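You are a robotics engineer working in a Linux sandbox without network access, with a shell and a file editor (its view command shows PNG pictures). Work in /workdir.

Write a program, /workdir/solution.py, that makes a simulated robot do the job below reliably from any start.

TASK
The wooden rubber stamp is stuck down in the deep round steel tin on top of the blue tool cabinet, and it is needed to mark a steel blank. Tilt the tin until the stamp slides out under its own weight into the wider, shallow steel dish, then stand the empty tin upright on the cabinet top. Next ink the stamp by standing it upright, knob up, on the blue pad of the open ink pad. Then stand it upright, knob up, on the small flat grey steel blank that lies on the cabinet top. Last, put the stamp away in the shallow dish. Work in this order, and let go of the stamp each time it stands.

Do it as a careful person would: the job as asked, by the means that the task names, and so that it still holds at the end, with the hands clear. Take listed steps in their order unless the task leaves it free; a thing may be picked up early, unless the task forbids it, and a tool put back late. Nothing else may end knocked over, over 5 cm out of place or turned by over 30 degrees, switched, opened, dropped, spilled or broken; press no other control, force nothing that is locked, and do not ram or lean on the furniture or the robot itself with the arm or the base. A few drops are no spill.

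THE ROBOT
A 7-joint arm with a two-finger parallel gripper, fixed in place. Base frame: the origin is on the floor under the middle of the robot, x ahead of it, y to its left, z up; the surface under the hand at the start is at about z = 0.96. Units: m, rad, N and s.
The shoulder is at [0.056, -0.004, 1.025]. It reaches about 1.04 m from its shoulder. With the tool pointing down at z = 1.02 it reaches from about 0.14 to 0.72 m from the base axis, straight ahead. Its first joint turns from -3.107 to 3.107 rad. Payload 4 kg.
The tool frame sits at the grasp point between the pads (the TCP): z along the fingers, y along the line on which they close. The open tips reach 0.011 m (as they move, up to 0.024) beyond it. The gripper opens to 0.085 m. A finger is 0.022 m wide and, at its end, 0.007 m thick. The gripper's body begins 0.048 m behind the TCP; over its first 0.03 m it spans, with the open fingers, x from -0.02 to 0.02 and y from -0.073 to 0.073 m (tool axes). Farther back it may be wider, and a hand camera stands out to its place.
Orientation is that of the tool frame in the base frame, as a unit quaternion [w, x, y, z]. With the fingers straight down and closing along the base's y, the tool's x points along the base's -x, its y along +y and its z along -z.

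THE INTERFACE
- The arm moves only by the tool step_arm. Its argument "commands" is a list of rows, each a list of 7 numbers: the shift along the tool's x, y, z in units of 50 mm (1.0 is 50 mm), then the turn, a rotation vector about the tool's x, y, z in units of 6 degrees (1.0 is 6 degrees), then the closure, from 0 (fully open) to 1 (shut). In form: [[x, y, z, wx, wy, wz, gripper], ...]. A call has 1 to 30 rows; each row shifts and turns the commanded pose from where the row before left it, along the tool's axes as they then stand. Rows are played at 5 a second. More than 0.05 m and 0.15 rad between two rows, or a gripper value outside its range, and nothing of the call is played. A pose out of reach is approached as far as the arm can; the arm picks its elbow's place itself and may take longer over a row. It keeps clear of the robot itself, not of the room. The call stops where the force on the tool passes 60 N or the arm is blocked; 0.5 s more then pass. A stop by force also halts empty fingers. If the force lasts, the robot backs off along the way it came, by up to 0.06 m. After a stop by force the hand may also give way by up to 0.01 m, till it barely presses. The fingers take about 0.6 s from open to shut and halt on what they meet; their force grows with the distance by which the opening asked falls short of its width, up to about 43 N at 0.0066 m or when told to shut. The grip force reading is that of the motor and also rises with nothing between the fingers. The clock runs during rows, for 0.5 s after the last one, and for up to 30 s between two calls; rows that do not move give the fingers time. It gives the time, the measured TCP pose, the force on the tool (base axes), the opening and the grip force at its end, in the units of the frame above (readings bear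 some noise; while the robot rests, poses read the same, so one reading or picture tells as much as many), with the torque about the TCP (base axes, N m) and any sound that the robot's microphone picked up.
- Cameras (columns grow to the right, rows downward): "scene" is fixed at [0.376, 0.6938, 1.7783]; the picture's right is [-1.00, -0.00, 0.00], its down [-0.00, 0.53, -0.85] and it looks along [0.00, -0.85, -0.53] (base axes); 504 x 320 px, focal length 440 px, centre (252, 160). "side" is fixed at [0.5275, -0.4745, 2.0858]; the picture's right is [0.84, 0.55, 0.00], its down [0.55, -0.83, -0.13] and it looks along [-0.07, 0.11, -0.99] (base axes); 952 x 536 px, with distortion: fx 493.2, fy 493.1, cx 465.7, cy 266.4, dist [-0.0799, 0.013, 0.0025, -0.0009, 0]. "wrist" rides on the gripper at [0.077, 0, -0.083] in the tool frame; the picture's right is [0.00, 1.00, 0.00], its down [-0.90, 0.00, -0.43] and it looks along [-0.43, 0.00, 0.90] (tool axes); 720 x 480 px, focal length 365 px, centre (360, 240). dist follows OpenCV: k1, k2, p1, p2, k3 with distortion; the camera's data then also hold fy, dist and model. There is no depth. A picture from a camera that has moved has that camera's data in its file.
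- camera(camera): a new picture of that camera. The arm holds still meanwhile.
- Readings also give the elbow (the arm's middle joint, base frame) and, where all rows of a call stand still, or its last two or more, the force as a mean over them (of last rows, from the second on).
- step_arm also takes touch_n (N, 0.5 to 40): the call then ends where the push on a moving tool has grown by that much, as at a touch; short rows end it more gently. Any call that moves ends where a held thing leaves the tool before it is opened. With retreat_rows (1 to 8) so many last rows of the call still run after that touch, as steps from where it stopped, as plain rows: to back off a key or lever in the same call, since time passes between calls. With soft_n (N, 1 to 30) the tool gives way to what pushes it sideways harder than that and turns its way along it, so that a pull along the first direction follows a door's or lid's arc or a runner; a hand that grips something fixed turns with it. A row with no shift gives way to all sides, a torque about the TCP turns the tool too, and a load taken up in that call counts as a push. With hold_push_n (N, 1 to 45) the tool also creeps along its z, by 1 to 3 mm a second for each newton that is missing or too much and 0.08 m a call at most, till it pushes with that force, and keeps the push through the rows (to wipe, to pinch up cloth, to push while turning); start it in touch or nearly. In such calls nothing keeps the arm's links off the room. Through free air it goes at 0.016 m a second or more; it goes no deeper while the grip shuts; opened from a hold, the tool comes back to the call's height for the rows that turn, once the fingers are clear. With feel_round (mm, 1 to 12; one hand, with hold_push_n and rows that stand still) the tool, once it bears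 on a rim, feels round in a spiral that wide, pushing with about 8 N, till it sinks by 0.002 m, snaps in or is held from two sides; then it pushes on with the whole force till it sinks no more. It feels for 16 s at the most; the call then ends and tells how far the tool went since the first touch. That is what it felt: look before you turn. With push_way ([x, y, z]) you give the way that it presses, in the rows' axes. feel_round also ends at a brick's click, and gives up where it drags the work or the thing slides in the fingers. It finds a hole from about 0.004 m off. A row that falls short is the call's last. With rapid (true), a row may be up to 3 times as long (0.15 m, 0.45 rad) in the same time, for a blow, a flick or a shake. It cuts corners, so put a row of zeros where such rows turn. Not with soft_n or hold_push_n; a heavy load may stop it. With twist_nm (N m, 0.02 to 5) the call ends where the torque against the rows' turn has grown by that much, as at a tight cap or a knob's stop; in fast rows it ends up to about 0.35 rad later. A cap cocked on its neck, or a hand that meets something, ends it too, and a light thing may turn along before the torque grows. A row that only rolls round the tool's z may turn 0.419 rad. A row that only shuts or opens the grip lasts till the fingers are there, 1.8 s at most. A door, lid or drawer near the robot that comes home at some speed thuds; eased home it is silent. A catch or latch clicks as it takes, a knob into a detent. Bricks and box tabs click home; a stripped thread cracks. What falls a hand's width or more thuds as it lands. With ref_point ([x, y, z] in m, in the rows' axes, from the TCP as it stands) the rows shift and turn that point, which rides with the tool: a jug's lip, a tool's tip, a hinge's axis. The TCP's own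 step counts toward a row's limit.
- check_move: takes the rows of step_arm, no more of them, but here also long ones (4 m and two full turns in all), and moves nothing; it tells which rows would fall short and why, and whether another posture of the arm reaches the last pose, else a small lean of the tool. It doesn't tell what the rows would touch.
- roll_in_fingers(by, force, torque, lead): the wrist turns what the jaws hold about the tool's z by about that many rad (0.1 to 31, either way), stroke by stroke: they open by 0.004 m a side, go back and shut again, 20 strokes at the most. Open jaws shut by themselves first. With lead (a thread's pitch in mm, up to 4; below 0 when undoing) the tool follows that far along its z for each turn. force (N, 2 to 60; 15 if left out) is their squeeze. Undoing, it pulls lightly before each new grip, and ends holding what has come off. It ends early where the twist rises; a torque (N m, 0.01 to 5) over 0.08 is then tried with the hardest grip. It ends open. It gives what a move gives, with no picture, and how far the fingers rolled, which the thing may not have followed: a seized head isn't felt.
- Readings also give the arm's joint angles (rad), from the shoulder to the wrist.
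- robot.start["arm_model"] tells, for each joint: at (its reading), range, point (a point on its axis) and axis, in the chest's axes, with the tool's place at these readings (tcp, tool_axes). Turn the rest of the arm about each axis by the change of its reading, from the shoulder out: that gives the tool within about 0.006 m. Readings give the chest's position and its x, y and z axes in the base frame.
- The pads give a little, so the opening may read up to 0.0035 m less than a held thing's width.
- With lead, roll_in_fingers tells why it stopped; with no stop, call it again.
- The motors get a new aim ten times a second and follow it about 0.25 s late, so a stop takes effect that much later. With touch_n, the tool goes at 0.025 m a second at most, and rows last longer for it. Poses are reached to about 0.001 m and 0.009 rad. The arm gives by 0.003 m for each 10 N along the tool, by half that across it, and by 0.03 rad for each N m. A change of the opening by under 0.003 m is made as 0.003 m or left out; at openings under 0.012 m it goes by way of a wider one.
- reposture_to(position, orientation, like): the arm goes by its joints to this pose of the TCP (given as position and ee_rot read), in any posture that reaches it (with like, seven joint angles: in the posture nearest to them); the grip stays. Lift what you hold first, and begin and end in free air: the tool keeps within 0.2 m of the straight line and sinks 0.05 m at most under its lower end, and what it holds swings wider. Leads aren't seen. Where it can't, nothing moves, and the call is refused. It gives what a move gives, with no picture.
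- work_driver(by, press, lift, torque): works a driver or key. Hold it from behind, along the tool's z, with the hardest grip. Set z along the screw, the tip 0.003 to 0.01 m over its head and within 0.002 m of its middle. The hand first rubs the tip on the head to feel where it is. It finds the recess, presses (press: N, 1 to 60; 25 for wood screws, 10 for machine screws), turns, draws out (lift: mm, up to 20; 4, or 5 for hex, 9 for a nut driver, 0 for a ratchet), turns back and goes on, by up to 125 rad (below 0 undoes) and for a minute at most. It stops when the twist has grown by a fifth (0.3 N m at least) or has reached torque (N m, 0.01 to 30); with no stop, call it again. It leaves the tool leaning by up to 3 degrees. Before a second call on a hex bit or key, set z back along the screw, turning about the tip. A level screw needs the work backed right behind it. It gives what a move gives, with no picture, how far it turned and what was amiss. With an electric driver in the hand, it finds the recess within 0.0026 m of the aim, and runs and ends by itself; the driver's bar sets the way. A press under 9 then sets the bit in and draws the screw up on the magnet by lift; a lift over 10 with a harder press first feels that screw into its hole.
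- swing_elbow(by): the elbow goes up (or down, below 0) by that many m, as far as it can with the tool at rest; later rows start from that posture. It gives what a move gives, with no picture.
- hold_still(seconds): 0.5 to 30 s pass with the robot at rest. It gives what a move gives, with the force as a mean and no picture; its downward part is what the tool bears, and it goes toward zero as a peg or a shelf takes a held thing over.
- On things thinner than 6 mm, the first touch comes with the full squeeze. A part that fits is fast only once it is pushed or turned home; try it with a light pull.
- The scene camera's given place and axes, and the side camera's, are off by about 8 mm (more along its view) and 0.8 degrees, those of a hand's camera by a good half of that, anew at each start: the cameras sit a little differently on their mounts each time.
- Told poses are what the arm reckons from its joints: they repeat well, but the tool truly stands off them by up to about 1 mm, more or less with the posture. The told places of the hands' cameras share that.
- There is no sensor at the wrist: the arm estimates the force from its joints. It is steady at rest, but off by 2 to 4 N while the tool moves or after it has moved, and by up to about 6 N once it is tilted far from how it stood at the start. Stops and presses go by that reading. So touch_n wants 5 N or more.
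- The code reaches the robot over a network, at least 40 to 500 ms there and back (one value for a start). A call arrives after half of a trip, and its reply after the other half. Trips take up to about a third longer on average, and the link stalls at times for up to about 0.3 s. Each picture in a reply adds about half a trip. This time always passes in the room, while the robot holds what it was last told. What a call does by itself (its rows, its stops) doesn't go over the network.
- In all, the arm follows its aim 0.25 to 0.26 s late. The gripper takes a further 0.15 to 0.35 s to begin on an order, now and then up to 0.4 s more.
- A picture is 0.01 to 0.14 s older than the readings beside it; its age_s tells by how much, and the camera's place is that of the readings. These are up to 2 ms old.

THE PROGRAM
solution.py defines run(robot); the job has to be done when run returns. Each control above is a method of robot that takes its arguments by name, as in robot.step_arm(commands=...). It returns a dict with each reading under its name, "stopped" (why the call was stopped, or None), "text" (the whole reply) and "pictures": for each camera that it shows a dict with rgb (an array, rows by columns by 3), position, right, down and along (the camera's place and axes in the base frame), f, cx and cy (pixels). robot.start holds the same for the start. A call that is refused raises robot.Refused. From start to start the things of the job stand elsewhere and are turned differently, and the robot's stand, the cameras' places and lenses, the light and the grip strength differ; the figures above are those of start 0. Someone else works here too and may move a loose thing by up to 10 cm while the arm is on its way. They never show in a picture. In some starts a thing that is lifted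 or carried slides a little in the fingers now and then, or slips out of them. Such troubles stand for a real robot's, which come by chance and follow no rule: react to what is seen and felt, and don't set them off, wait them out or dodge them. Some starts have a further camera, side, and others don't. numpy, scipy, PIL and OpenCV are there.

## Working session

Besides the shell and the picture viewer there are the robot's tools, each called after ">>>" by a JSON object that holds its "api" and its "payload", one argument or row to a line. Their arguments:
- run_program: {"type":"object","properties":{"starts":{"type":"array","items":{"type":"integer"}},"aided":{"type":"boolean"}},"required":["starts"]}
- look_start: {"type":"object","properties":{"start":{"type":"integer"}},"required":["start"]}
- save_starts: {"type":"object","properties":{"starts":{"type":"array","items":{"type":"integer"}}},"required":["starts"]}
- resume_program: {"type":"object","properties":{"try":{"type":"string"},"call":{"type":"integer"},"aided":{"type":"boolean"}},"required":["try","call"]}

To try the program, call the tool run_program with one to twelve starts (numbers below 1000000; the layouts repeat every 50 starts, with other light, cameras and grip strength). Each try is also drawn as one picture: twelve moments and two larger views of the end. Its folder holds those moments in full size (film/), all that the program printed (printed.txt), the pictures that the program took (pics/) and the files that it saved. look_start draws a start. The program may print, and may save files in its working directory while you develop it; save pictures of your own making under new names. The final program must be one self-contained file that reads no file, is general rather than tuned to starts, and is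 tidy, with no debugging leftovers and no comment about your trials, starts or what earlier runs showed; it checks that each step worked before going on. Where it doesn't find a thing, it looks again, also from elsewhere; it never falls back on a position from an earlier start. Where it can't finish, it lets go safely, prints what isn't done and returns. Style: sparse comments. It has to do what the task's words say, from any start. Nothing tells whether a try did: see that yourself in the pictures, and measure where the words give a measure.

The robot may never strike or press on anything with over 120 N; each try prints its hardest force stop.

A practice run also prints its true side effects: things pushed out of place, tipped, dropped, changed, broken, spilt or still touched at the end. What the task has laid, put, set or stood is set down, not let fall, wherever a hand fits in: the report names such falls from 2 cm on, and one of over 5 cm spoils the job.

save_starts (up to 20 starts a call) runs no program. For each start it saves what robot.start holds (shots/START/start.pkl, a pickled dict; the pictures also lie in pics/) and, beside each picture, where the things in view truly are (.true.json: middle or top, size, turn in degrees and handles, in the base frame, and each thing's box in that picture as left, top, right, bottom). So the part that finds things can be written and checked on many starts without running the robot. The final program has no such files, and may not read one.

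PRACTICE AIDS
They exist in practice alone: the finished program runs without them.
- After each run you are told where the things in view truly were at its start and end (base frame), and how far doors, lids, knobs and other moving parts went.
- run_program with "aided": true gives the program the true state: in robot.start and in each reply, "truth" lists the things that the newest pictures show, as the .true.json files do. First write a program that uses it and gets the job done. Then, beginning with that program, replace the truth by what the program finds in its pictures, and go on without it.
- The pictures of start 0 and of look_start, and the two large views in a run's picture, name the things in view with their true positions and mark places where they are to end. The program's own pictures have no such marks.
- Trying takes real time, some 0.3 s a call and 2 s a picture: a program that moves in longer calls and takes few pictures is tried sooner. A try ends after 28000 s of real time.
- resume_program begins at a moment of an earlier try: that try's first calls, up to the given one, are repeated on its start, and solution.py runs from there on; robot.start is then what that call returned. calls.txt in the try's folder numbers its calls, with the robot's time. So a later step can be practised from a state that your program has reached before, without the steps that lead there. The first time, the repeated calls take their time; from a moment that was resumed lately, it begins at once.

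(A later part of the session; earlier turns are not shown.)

View /workdir/v/m1.png

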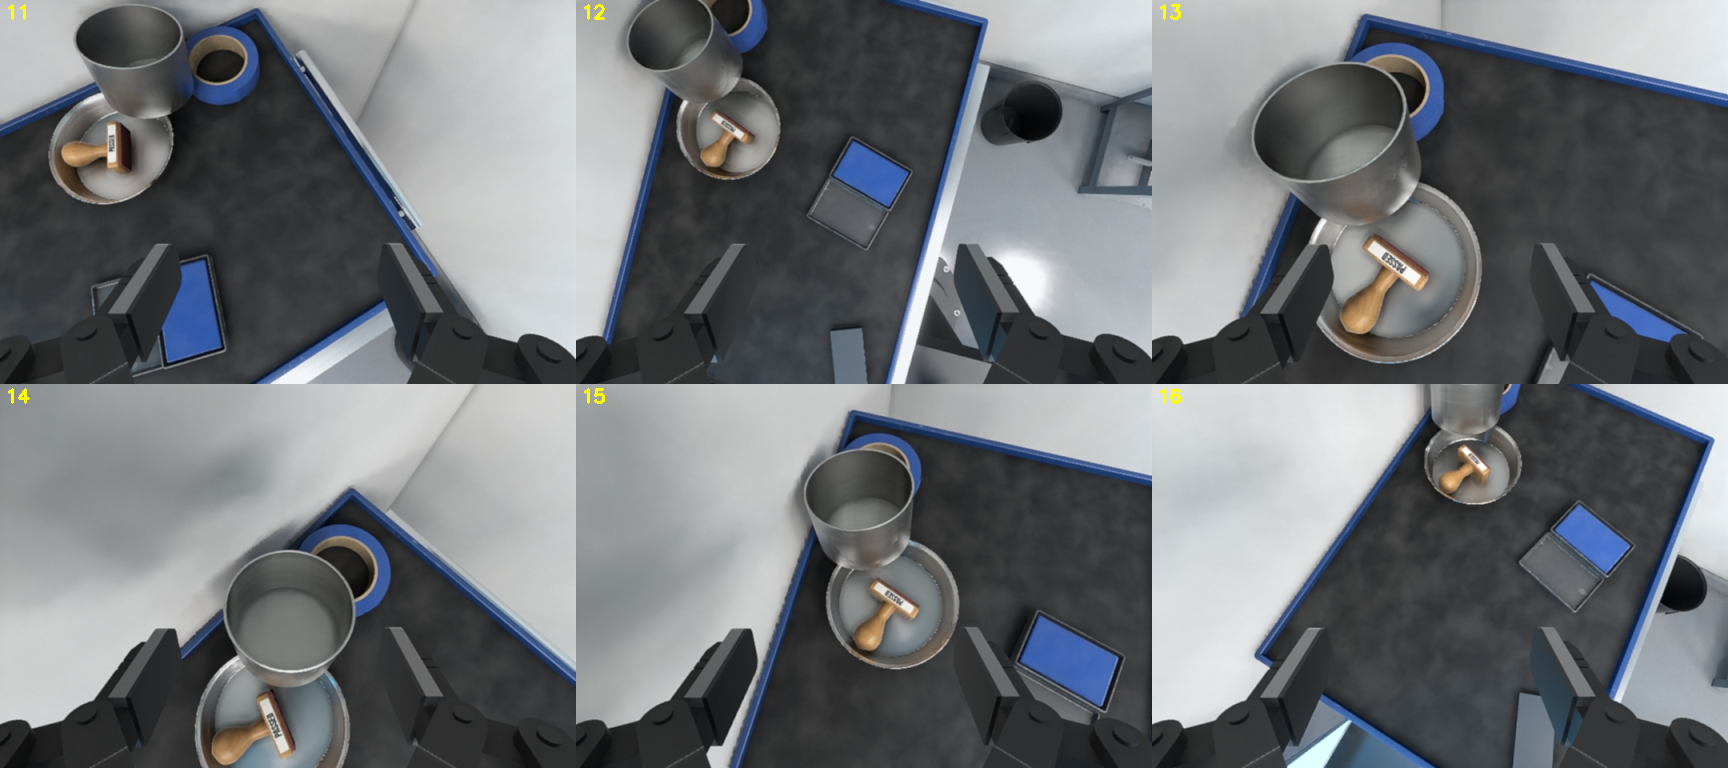

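```bash
cd /workdir && ls && cat build.sh && wc -l src/*.py && ./build.sh && cat sm.sh
```

```text
__pycache__
bdrop.sh
build.sh
e1.py
ed.py
exp2.py
exp3.py
exphead.py
explib.py
lg.sh
lib0.py
lib_old.py
log.txt
mont.py
mv.py
o.txt
pics
res.pkl
runs
shots
sm.sh
solution.py
solution_exp3.py
solution_v16.py
src
start0
sv.py
t1.py
t2.py
t20.py
t21.py
t22.py
t23.py
t24.py
t25.py
t3.py
t30.py
t31.py
t32.py
t33.py
t34.py
t35.py
t36.py
t37.py
t38.py
t39.py
t4.py
t40.py
t41.py
t5.py
t6.py
t7.py
t8.py
t9.py
tab.py
te.py
tp.py
tp1.txt
tp2.txt
tp3.txt
tq.py
tq1.txt
tq_dish.txt
tq_mat.txt
tv.py
v
vlib.py
vw.py
#!/bin/bash
cd /workdir
if [ "$1" = final ]; then cat src/a_geom.py src/b_arm.py src/c_vision.py src/d_fit.py src/e_room.py src/e_plan.py src/f_job.py | grep -v '#DBG' > solution.py
else cat src/a_geom.py src/dbg.py src/b_arm.py src/c_vision.py src/d_fit.py src/e_room.py src/e_plan.py src/f_job.py > lib0.py; [ "$1" = lib ] || cp lib0.py solution.py; fi
python3 -m py_compile solution.py lib0.py
  117 src/a_geom.py
  139 src/b_arm.py
  260 src/c_vision.py
  245 src/d_fit.py
   10 src/dbg.py
  273 src/e_plan.py
  171 src/e_room.py
  470 src/f_job.py
   25 src/x_drop.py
   18 src/x_look.py
 1728 total
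#!/bin/bash
# one-line summaries of a batch
for d in $(ls -d runs/$(printf %03d $1)_* | sort -t t -k3 -n); do n=${d##*start}; echo -n "$n: "; grep -E 'STEP|touched|margin|!!|MOVED|reposture' $d/log.txt | sed 's/STEP \([a-z]*\) .* \([0-9]*\)\..*/\1@\2/; s/touched at \(-*[0-9]*\).*/t\1/; s/margin \([a-z]\)[a-z]* \[\(-*[0-9]*\)[.0-9]*, \(-*[0-9]*\)[.0-9]*\] \([0-9]*\).*/\1(\2,\3,\4)/; s/reposture.*/RP/; s/ has slipped out of the fingers/ SLIP/; s/!! /!/; s/the //g' | tr -s ' \n' ' '; echo; done
```

```bash
cd /workdir && cat src/a_geom.py src/dbg.py src/b_arm.py src/c_vision.py
```

```text
"""Pour the stamp out of its tin, stand it on the ink pad and on the blank, and put it in the dish."""
import copy

import cv2
import numpy as np
from scipy import ndimage
from scipy.optimize import least_squares
from scipy.spatial.transform import Rotation

TOP = 0.96
CABINET = (0.656, 0.436)
TIN_R, TIN_H = 0.055, 0.075
DISH_R, DISH_H, DISH_FLOOR_R, DISH_FLOOR = 0.074, 0.042, 0.058, 0.014
TAPE_R, TAPE_H = 0.056, 0.025
PAD, PAD_H = (0.100, 0.063), 0.013
BLANK, BLANK_H = (0.100, 0.050), 0.008
KNOB, KNOB_R, NECK = 0.061, 0.0155, 0.033
OPEN = 0.085
UP = np.array([0.0, 0.0, 1.0])
DEG = np.pi / 180


class Trouble(Exception):
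    """A step that did not work."""


# ---------------------------------------------------------------- geometry

def pose(p=(0, 0, 0), R=np.eye(3)):
    p, R = np.asarray(p, float), np.asarray(R, float)
    T = np.zeros(np.broadcast_shapes(p.shape[:-1], R.shape[:-2]) + (4, 4))
    T[..., :3, :3], T[..., :3, 3], T[..., 3, 3] = R, p, 1
    return T


def turn(axis, angle):
    """Turn about coordinate axis 0, 1 or 2."""
    angle = np.asarray(angle, float)
    i, j = (axis + 1) % 3, (axis + 2) % 3
    T = np.zeros(angle.shape + (4, 4))
    T[..., 3, 3] = T[..., axis, axis] = 1
    T[..., i, i] = T[..., j, j] = np.cos(angle)
    T[..., j, i] = np.sin(angle)
    T[..., i, j] = -T[..., j, i]
    return T


def shift(x=0.0, y=0.0, z=0.0):
    return pose(np.stack(np.broadcast_arrays(x, y, z), -1))


def twist(v):
    """Pose from a shift and a rotation vector."""
    return pose(v[:3], Rotation.from_rotvec(v[3:6]).as_matrix())


def inv(T):
    return np.linalg.inv(T)


def apply(T, points):
    return np.asarray(points) @ np.swapaxes(T[..., :3, :3], -1, -2) + T[..., None, :3, 3]


def along(T, height):
    """The point at that height on the pose's z axis."""
    return T[..., :3, 3] + height * T[..., :3, 2]


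def rotvec(T):
    return Rotation.from_matrix(T[..., :3, :3]).as_rotvec()


def norm(v):
    return np.linalg.norm(v, axis=-1)


def wrap(angle, period=2 * np.pi):
    return (angle + period / 2) % period - period / 2


def bearing(v):
    return np.arctan2(v[..., 1], v[..., 0])


def tilt(T):
    return np.arccos(np.clip(T[..., 2, 2], -1, 1))


def standing(x, y, yaw=0.0, z=TOP):
    return shift(x, y, z) @ turn(2, yaw)


def hand_down(yaw, lean=0.0):
    """Fingers down with the camera towards yaw, then leant so that they point that way."""
    return turn(2, yaw) @ turn(0, np.pi) @ turn(1, lean)


def subdivide(start, poses, step, angle):
    out = []
    for T in poses:
        d, w = T[:3, 3] - start[:3, 3], rotvec(inv(start) @ T)
        n = max(1, int(np.ceil(max(norm(d) / step, norm(w) / angle))))
        t = np.arange(1, n + 1)[:, None] / n
        out.extend(pose(start[:3, 3] + t * d, start[:3, :3] @ Rotation.from_rotvec(t * w).as_matrix()))
        start = T
    return np.array(out)


def ring(radius, z=0.0, n=48):
    a = np.arange(n) * 2 * np.pi / n
    return np.stack([radius * np.cos(a), radius * np.sin(a), np.full(n, z)], -1)


def grid(*axes):
    return [a.ravel() for a in np.meshgrid(*axes, indexing="ij")]


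import pickle, time
USUAL = ('stopped', 'text', 't', 'position', 'ee_rot', 'contact_force', 'ft_torque', 'width', 'grip_force', 'joint angles', 'elbow', "joints allow a turn about the tool's z of", 'chest position', 'chest axes', 'truth', 'pictures')
STOP_AFTER = 9
_print = print
def log(*a):
    with open('log.txt', 'a') as f:
        _print(*[np.round(x, 3).tolist() if isinstance(x, (np.ndarray, float, np.floating)) else x for x in a if not (x is None or (isinstance(x, list) and not x))], file=f)
def print(*a, **k):
    _print(*a, **k); log('!!', *a)

# ---------------------------------------------------------------- the arm

def tip_reach(width):
    return np.interp(width, [0.0, 0.025, 0.047, 0.065, OPEN], [0.024, 0.024, 0.022, 0.018, 0.011])


def hand_balls(width):
    """Balls (x, y, z, radius) in the tool frame that cover the hand; the pads come first."""
    half, tip = width / 2, tip_reach(width)
    pads = [(x, s * (half + y), tip - z, 0.004) for s in (-1, 1) for x in (-0.007, 0.007)
            for y, z in ((0.004, 0.004), (0.004, 0.018), (0.004, 0.032), (0.009, 0.011), (0.009, 0.025))]
    links = []
    for s in (-1, 1):
        for t in np.linspace(0, 1, 4):
            inner = (1 - t) * np.array([half + 0.007, tip - 0.046]) + t * np.array([0.013, -0.075])
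            outer = (1 - t) * np.array([half + 0.022, tip - 0.047]) + t * np.array([0.062, -0.08])
            links += [(x, s * inner[0], inner[1], 0.008) for x in (-0.011, 0.011)]
            links += [(x, s * outer[0], outer[1], 0.008) for x in (-0.006, 0.006)]
    body = [(0, y, -0.07, 0.022) for y in (-0.018, 0.018)]
    body += [(0, 0, z, 0.04) for z in np.arange(-0.115, -0.28, -0.04)] + [(0, 0, -0.31, 0.055)]
    body += [(0.083, 0, -0.1, 0.021), (0.05, 0, -0.112, 0.01)]
    body += [(-0.044, y, z, 0.016) for y in (-0.009, 0.009) for z in (-0.093, -0.114)]
    body += [(0.058, y, -0.155, 0.023) for y in (-0.028, 0, 0.028)]
    return np.array(pads + links + body)


PAD_BALLS = 20


class Kinematics:
    """The arm as shoulder, elbow and wrist; it follows rows with the least joint motion."""

    def __init__(self, start):
        model = start["arm_model"]
        point = np.array(model["point"])
        self.shoulder = np.array(start["chest position"]) + [point[0, 0], point[0, 1], point[1, 2]]
        self.upper, self.fore = norm(point[3] - point[1]), norm(point[5] - point[3])
        self.hand = norm(model["tcp"] - point[5])
        self.low, self.high = np.array(model["range"]).T
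        self.low[3] = 0.2

    def chain(self, q):
        upper = turn(2, q[..., 0]) @ turn(1, q[..., 1])
        fore = upper @ turn(2, -q[..., 2]) @ turn(1, q[..., 3])
        wrist = fore @ turn(2, -q[..., 4])
        T = wrist @ turn(1, q[..., 5]) @ turn(2, np.pi - q[..., 6])
        e = self.shoulder + self.upper * upper[..., :3, 2]
        w = e + self.fore * fore[..., :3, 2]
        T[..., :3, 3] = w + self.hand * T[..., :3, 2]
        return T, e, w, (upper, fore, wrist)

    def solve(self, T, branch):
        """Joints with the elbow up; branch is the sign of the wrist's bend."""
        w = T[..., :3, 3] - self.hand * T[..., :3, 2] - self.shoulder
        c = (norm(w) ** 2 - self.upper ** 2 - self.fore ** 2) / (2 * self.upper * self.fore)
        q4 = np.arccos(np.clip(c, -1, 1))
        q1 = bearing(w)
        q2 = np.arctan2(norm(w[..., :2]), w[..., 2]) - np.arctan2(
            self.fore * np.sin(q4), self.upper + self.fore * np.cos(q4))
        M = turn(1, -q2 - q4) @ turn(2, -q1) @ T @ turn(2, np.pi)
        q5 = -np.arctan2(branch * M[..., 1, 2], branch * M[..., 0, 2])
        q7 = -np.arctan2(branch * M[..., 2, 1], -branch * M[..., 2, 0])
        return np.stack([q1, q2, 0 * q1, q4, q5, branch * tilt(M), q7], -1)

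    def margin(self, q):
        """Room to the joints' ends; the rolling joints drift, so they need more."""
        room = np.minimum(q - self.low, self.high - q)
        return (room * [1, 1, 0.5, 1, 0.5, 1.5, 0.5]).min(-1)

    def ease(self, T):
        return np.maximum(self.margin(self.solve(T, 1)), self.margin(self.solve(T, -1)))

    def drawn_in(self, T, least):
        """The poses moved towards the shoulder, by least or as far as an easy reach asks."""
        w = T[..., :3, 3] - self.hand * T[..., :3, 2] - self.shoulder
        reach = np.sqrt(np.maximum((0.945 * (self.upper + self.fore)) ** 2 - (w[..., 2] + 0.03) ** 2, 0))
        share = np.maximum(np.maximum(norm(w[..., :2]) - reach, least), 0) / norm(w[..., :2])
        return shift(-share * w[..., 0], -share * w[..., 1]) @ T

    def follow(self, q, poses):
        out = []
        for goal in subdivide(self.chain(q)[0], poses, 0.025, 0.1):
            for _ in range(2):
                T, e, w, (upper, fore, wrist) = self.chain(q)
                axes = np.array([UP, upper[:3, 1], -upper[:3, 2], fore[:3, 1], -fore[:3, 2],
                                 wrist[:3, 1], -T[:3, 2]])
                pivots = np.array([self.shoulder] * 3 + [e, e, w, w])
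                J = np.hstack([np.cross(axes, T[:3, 3] - pivots), axes]).T
                miss = np.r_[goal[:3, 3] - T[:3, 3], rotvec(goal @ inv(T))]
                q = q + J.T @ np.linalg.solve(J @ J.T + 1e-5 * np.eye(6), miss)
            out.append(q)
        return np.array(out)


class Arm:
    def __init__(self, robot):
        self.robot = robot
        self.kin = Kinematics(robot.start)
        self.closure = 0.0
        self.read(robot.start)

    def read(self, reply):
        w, x, y, z = reply["ee_rot"]
        self.T = pose(reply["position"], Rotation.from_quat([x, y, z, w]).as_matrix())
        self.q = np.array(reply["joint angles"])
        self.width = reply["width"]
        self.force = np.array(reply["contact_force"])
        self.stopped = reply["stopped"]
        self.reply = reply  #DBG

    def move(self, poses, step=0.03, angle=0.12, **options):
        """Go through the poses; False if the arm stopped or fell short."""
        path = subdivide(self.T, poses, step, angle)
        for part in np.array_split(path, (len(path) + 27) // 28):
            part = subdivide(self.T, part, 0.048, 0.145)[:30]
            steps = inv(np.concatenate([[self.T], part[:-1]])) @ part
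            rows = np.c_[steps[:, :3, 3] / 0.05, rotvec(steps) / (6 * DEG), np.full(len(part), self.closure)]
            pred = self.kin.follow(self.q, part)[-1]  #DBG
            self.read(self.robot.step_arm(commands=rows.tolist(), **options))
            miss = inv(self.T) @ part[-1]
            log('  move', len(rows), 't', self.reply['t'], 'at', self.T[:3, 3], 'miss', round(norm(miss[:3, 3]) * 1000, 1), norm(rotvec(miss)), 'q', np.round(self.q, 2), 'dq', round(np.abs(pred - self.q).max(), 2), 'F', self.force, 'w', self.width, self.stopped, [(k, v) for k, v in self.reply.items() if k not in USUAL and 'stopped' not in k])  #DBG
            if self.stopped or norm(miss[:3, 3]) > 0.012 or norm(rotvec(miss)) > 0.08:
                return False
        return True

    def grip(self, width):
        self.closure = float(np.clip(1 - width / OPEN, 0, 1))
        self.read(self.robot.step_arm(commands=[[0, 0, 0, 0, 0, 0, self.closure]]))
        log('  grip', width, self.width, self.reply['grip_force'], self.force, self.stopped, [(k, v) for k, v in self.reply.items() if k not in USUAL])  #DBG

    def reposture(self, q):
        T = self.kin.chain(q)[0]
        x, y, z, w = Rotation.from_matrix(T[:3, :3]).as_quat()
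        try:
            self.read(self.robot.reposture_to(position=T[:3, 3].tolist(), orientation=[w, x, y, z], like=q.tolist()))
        except self.robot.Refused as refusal:
            print("the arm keeps its posture:", refusal)
        log('  reposture', q, self.q, self.reply['t'], self.stopped)  #DBG

# ---------------------------------------------------------------- pictures

def camera_pose(picture):
    axes = np.c_[picture["right"], picture["down"], picture["along"]]
    return pose(picture["position"], Rotation.from_matrix(axes).as_matrix())


def blur(image, sigma):
    return cv2.GaussianBlur(image, (0, 0), sigma)


def sample(image, uv):
    return ndimage.map_coordinates(image, [uv[..., 1], uv[..., 0]], order=1, mode="constant")


def slopes(image, sigma):
    soft = blur(image, sigma)
    return cv2.Sobel(soft, cv2.CV_32F, 1, 0) / 8, cv2.Sobel(soft, cv2.CV_32F, 0, 1) / 8


def edge_field(rgb, sigma, floor):
    """Cosine and sine of twice the edges' direction, near 1 in size on a clear edge."""
    gx, gy = slopes(np.log(rgb + 15), 0.8)
    c, s = blur((gx * gx - gy * gy).mean(-1), sigma), blur((2 * gx * gy).mean(-1), sigma)
    size = np.hypot(c, s) + floor ** 2
    return c / size, s / size


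def blueness(rgb):
    r, g, b = cv2.split(blur(rgb, 0.8))
    return np.clip(((b - np.maximum(r, g)) / (b + 20) - 0.15) / 0.15, 0, 1)


def climb(score, start, spread, rounds=12, count=120):
    """Random search for the best parameters; score takes one candidate per row."""
    rng = np.random.default_rng(0)
    best, cov = np.array(start, float), np.diag(np.square(spread))
    centre = best
    for _ in range(rounds):
        tries = np.vstack([best, centre, rng.multivariate_normal(centre, cov, count)])
        values = score(tries)
        elite = tries[np.argsort(-values)[:count // 8]]
        cov = 0.35 * cov + 0.65 * (elite - centre).T @ (elite - centre) / len(elite)
        best, centre = elite[0], elite.mean(0)
    return best, values.max()


class View:
    def __init__(self, picture, T=None, hand=None, width=OPEN):
        self.rgb = np.asarray(picture["rgb"], np.float32)
        self.T = camera_pose(picture) if T is None else T
        self.focal = np.array([picture["f"], picture.get("fy", picture["f"])])
        self.centre = np.array([picture["cx"], picture["cy"]]) - 0.5
        self.dist = picture.get("dist")
        self.hand = hand
        self.free = np.zeros(self.rgb.shape[:2], np.float32)
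        self.free[3:-3, 3:-3] = 1
        if hand is not None:
            self.mask_fingers(width)

    def mask_fingers(self, width):
        half, tip = width / 2, tip_reach(width)
        for side in (-1, 1):
            for wide, near, far, back, front in ((0.012, -0.0005, 0.0085, 0.04, -0.001),
                                                 (0.011, 0.007, 0.015, 0.04, 0.005),
                                                 (0.02, -0.002, 0.032, 0.052, 0.036),
                                                 (0.02, -0.004, 0.05, 0.07, 0.046)):
                corners = np.stack(grid([-wide, wide], side * (half + np.array([near, far])),
                                        [tip - back, tip - front]), -1)
                self.hide(apply(self.hand, corners))

    def hide(self, points):
        cv2.fillConvexPoly(self.free, cv2.convexHull(self.project(points).round().astype(np.int32)), 0)

    def past(self, points):
        """This view without the part that the points cover."""
        view = copy.copy(self)
        view.free = self.free.copy()
        view.hide(points)
        return view

    def lens(self, local):
        xy = local[..., :2] / np.maximum(local[..., 2:], 0.01)
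        if self.dist is not None:
            k1, k2, p1, p2, k3 = self.dist
            x, y = np.clip(np.moveaxis(xy, -1, 0), -1.5, 1.5)
            r = x * x + y * y
            g = 1 + r * (k1 + r * (k2 + r * k3))
            xy = np.stack([x * g + 2 * p1 * x * y + p2 * (r + 2 * x * x),
                           y * g + 2 * p2 * x * y + p1 * (r + 2 * y * y)], -1)
        return xy * self.focal + self.centre

    def project(self, points):
        return self.lens((points - self.T[:3, 3]) @ self.T[:3, :3])

    def on_plane(self, uv, z):
        ray = self.T[:3, :3] @ np.r_[(uv - self.centre) / self.focal, 1]
        return self.T[:3, 3] + ray * (z - self.T[2, 3]) / ray[2]

    def from_above(self, x, y, z):
        """The level plane at z, and how much of it is in sight."""
        uv = self.project(np.stack(np.broadcast_arrays(x, y, z), -1)).astype(np.float32)
        rgb = cv2.remap(self.rgb, uv, None, cv2.INTER_LINEAR, borderMode=cv2.BORDER_REPLICATE)
        free = cv2.remap(self.free, uv, None, cv2.INTER_NEAREST)
        return rgb, cv2.erode(free, np.ones((3, 3)))


def calibrate(views, mount):
    """The wrist camera's pose in the tool frame, from the light sides of the open pads."""
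    near, far, front, back = 0.0441, 0.0493, 0.0088, -0.026
    points, inward = [], []
    for side in (-1, 1):
        for z in np.linspace(back + 0.002, front - 0.005, 12):
            points += [(0.011, side * near, z), (0.011, side * far, z)]
            inward += [(0, side, 0), (0, -side, 0)]
        for y in np.linspace(near, far, 6)[1:-1]:
            points += [(0.011, side * y, back), (0.011, side * y, front)]
            inward += [(0, 0, 1), (0, 0, -1)]
    points, inward = np.array(points), np.array(inward)
    red = np.mean([np.log(v.rgb[..., 0] + 15) for v in views], 0)

    def mounts(X):
        return shift(*X[:, :3].T) @ turn(2, X[:, 3]) @ mount

    def score(X, sigma):
        soft = blur(red, sigma)
        inner, outer = (sample(soft, views[0].lens(apply(inv(mounts(X)), points + k * 3e-4 * sigma * inward)))
                        for k in (1, -1))
        return ((inner - outer) / (np.abs(inner - outer) + 0.4)).mean(-1)

    steps = np.arange(-0.015, 0.015, 0.001)
    coarse = np.stack(grid(steps, steps, steps, [0.0]), -1)
    best = coarse[score(coarse, 2.0).argmax()]
    best, value = climb(lambda X: score(X, 1.0), best, [0.0006, 0.0006, 0.0006, 0.005], 20)
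    log('calibrated', best * 1000, value)  #DBG
    return mounts(best[None])[0], value


def outline(shape, yaw, grow=0.0):
    """Points and outward normals of a circle (a radius) or a rectangle (two sides)."""
    if np.isscalar(shape):
        normals = ring(1.0, n=160)[:, :2]
        return normals * (shape + grow), normals
    a, b = np.array(shape) / 2 + grow
    u, v = np.linspace(-a, a, 62)[3:-3], np.linspace(-b, b, 42)[3:-3]
    points = np.r_[np.c_[u, 0 * u + b], np.c_[0 * v + a, v]]
    normals = np.r_[np.c_[0 * u, 0 * u + 1], np.c_[0 * v + 1, 0 * v]]
    R = turn(2, yaw)[:2, :2]
    return np.r_[points, -points] @ R.T, np.r_[normals, -normals] @ R.T


def along_outline(image, points, weights, cell):
    """For every place, the weighted mean of the image at the points about it."""
    n = int(np.abs(points).max() / cell) + 2
    kernel = np.zeros((2 * n + 1, 2 * n + 1), np.float32)
    at = points / cell + n
    base = np.floor(at).astype(int)
    for corner in ((0, 0), (0, 1), (1, 0), (1, 1)):
        share = np.prod(1 - np.abs(base + corner - at), -1)
        np.add.at(kernel, (base[:, 1] + corner[1], base[:, 0] + corner[0]), share * weights / len(points))
    return cv2.filter2D(image, -1, kernel, borderType=cv2.BORDER_CONSTANT)


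def best_place(x, y, score, yaws):
    """The pose on the grid with the highest score(yaw), and that score."""
    def peak(yaw):
        values = score(yaw)
        return values.max(), yaw, values.argmax()

    value, yaw, i = max(map(peak, yaws))
    if len(yaws) > 1:
        value, yaw, i = max(map(peak, yaw + (yaws[1] - yaws[0]) * np.linspace(-0.6, 0.6, 7)))
    return standing(x.flat[i], y.flat[i], yaw), float(value)


def find_cabinet(views, slack):
    """The dark mat in its blue border; the frame's y points away from the robot."""
    cell = 0.006
    x, y = np.meshgrid(np.arange(-0.6, 1.3, cell), np.arange(-1.2, 1.2, cell))
    blue, dark, seen = np.zeros((3,) + x.shape, np.float32)
    for view in views:
        rgb, free = view.from_above(x, y, TOP + 0.008)
        blue += free * blur(cv2.dilate(blueness(rgb), np.ones((slack, slack))), 0.3 + slack / 2)
        dark += free * (1 - blueness(rgb)) * np.clip((130 - rgb.max(-1)) / 40, 0, 1)
        seen += free
    blue, dark = (blue + 0.02) / (seen + 0.1), (dark + 0.06) / (seen + 0.1)

    def score(yaw):
        inside = np.vstack([outline(CABINET, yaw, -g)[0] for g in (0.025, 0.045, 0.1)])
        return along_outline(blue, outline(CABINET, yaw, -0.004)[0], 1, cell) + along_outline(dark, inside, 1, cell)

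    T, value = best_place(x, y, score, np.arange(0, 180, 3) * DEG)
    return (T if T[:3, 1] @ T[:3, 3] > 0 else T @ turn(2, np.pi)), value


SHAPES = {"tape": (TAPE_R, TAPE_H), "pad": (PAD, PAD_H), "dish": (DISH_R, DISH_H),
          "tin": (TIN_R - 0.001, TIN_H), "blank": (BLANK, BLANK_H)}


def find(view, name, cabinet, others, near=None, reach=0.0, least_seen=0.7):
    """Where a thing stands on the cabinet, and how well it matches, from 0 to 1."""
    shape, height = SHAPES[name]
    cell = 0.001 if near is not None and reach < 0.05 else 0.0015
    corners = apply(cabinet, np.stack(grid([-0.34, 0.34], [-0.23, 0.23], [0]), -1))[:, :2]
    low, high = corners.min(0), corners.max(0)
    if near is not None:
        low, high = near[:2, 3] - reach - 0.085, near[:2, 3] + reach + 0.085
    x, y = np.meshgrid(np.arange(low[0], high[0], cell), np.arange(low[1], high[1], cell))
    rgb, free = view.from_above(x, y, TOP + height)
    places = np.stack([x, y, 0 * x], -1)
    inside = np.abs(apply(inv(cabinet), places)[..., :2]) - np.array(CABINET) / 2
    handicap = 2.0 * (inside.max(-1) > (-0.02 if name == "blank" else -0.03))
    if near is not None:
        handicap += 2.0 * (norm(places[..., :2] - near[:2, 3]) > reach)
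    for other, T in others.items():
        if other != name and other in SHAPES and list(SHAPES).index(other) < list(SHAPES).index(name):
            handicap += 0.4 * (norm(places[..., :2] - T[:2, 3]) < 0.05)
            if (name, other) == ("blank", "pad"):
                local = np.abs(apply(inv(T), places))
                handicap += 0.25 * (np.hypot(local[..., 0], local[..., 1] - 0.072) < 0.022)
    blue = blueness(rgb) * free
    c, s = (f * free for f in edge_field(rgb, 0.0012 / cell, 20 * cell))

    def share(image, yaw, grows):
        points = np.vstack([outline(shape, yaw, grow)[0] for grow in grows])
        return along_outline(image, points, 1, cell) / np.maximum(along_outline(free, points, 1, cell), least_seen)

    def score(yaw):
        points, normals = outline(shape, yaw)
        twice = 2 * bearing(normals)
        seen = np.maximum(along_outline(free, points, 1, cell), least_seen)
        edges = along_outline(c, points, np.cos(twice), cell) + along_outline(s, points, np.sin(twice), cell)
        if name == "tape":
            return 0.6 * share(blue, yaw, (-0.008,)) + 0.4 * edges / seen - share(blue, yaw, (-0.03,)) - handicap
        if name == "pad":
            inside, outside, edge = (share(blue, yaw, grows) for grows in ((-0.004, -0.018), (0.004, 0.008), (-0.001,)))
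            return 0.9 * (inside - outside) + 0.15 * (edge - share(blue, yaw, (0.001,))) - handicap
        return edges / seen - along_outline(blue, outline(shape, yaw, -0.008)[0], 0.5, cell) - handicap

    T, value = best_place(x, y, score, [0.0] if np.isscalar(shape) else np.arange(0, 180, 5) * DEG)
    log('  find', name, T[:2, 3], bearing(T[:3, 0]) / DEG, value)  #DBG
    return T, value


def in_sight(view, name, T):
    """The share of a thing's outline that the picture shows."""
    shape, height = SHAPES[name]
    points = outline(shape, 0.0)[0]
    return sample(view.free, view.project(apply(T, np.c_[points, np.full(len(points), height)]))).mean()


def white_balance(views, cabinet):
    """Gains that make the mat grey."""
    x, y = np.meshgrid(np.arange(-0.28, 0.28, 0.004), np.arange(-0.18, 0.18, 0.004))
    places = np.moveaxis(apply(cabinet, np.stack([x, y, 0 * x], -1)), -1, 0)
    pixels = [rgb[free > 0] for rgb, free in (view.from_above(*places) for view in views)]
    mat = np.median(np.vstack([np.ones((1, 3), np.float32), *pixels]), 0) + 5
    log('mat', mat)  #DBG
    return mat.mean() / mat
```

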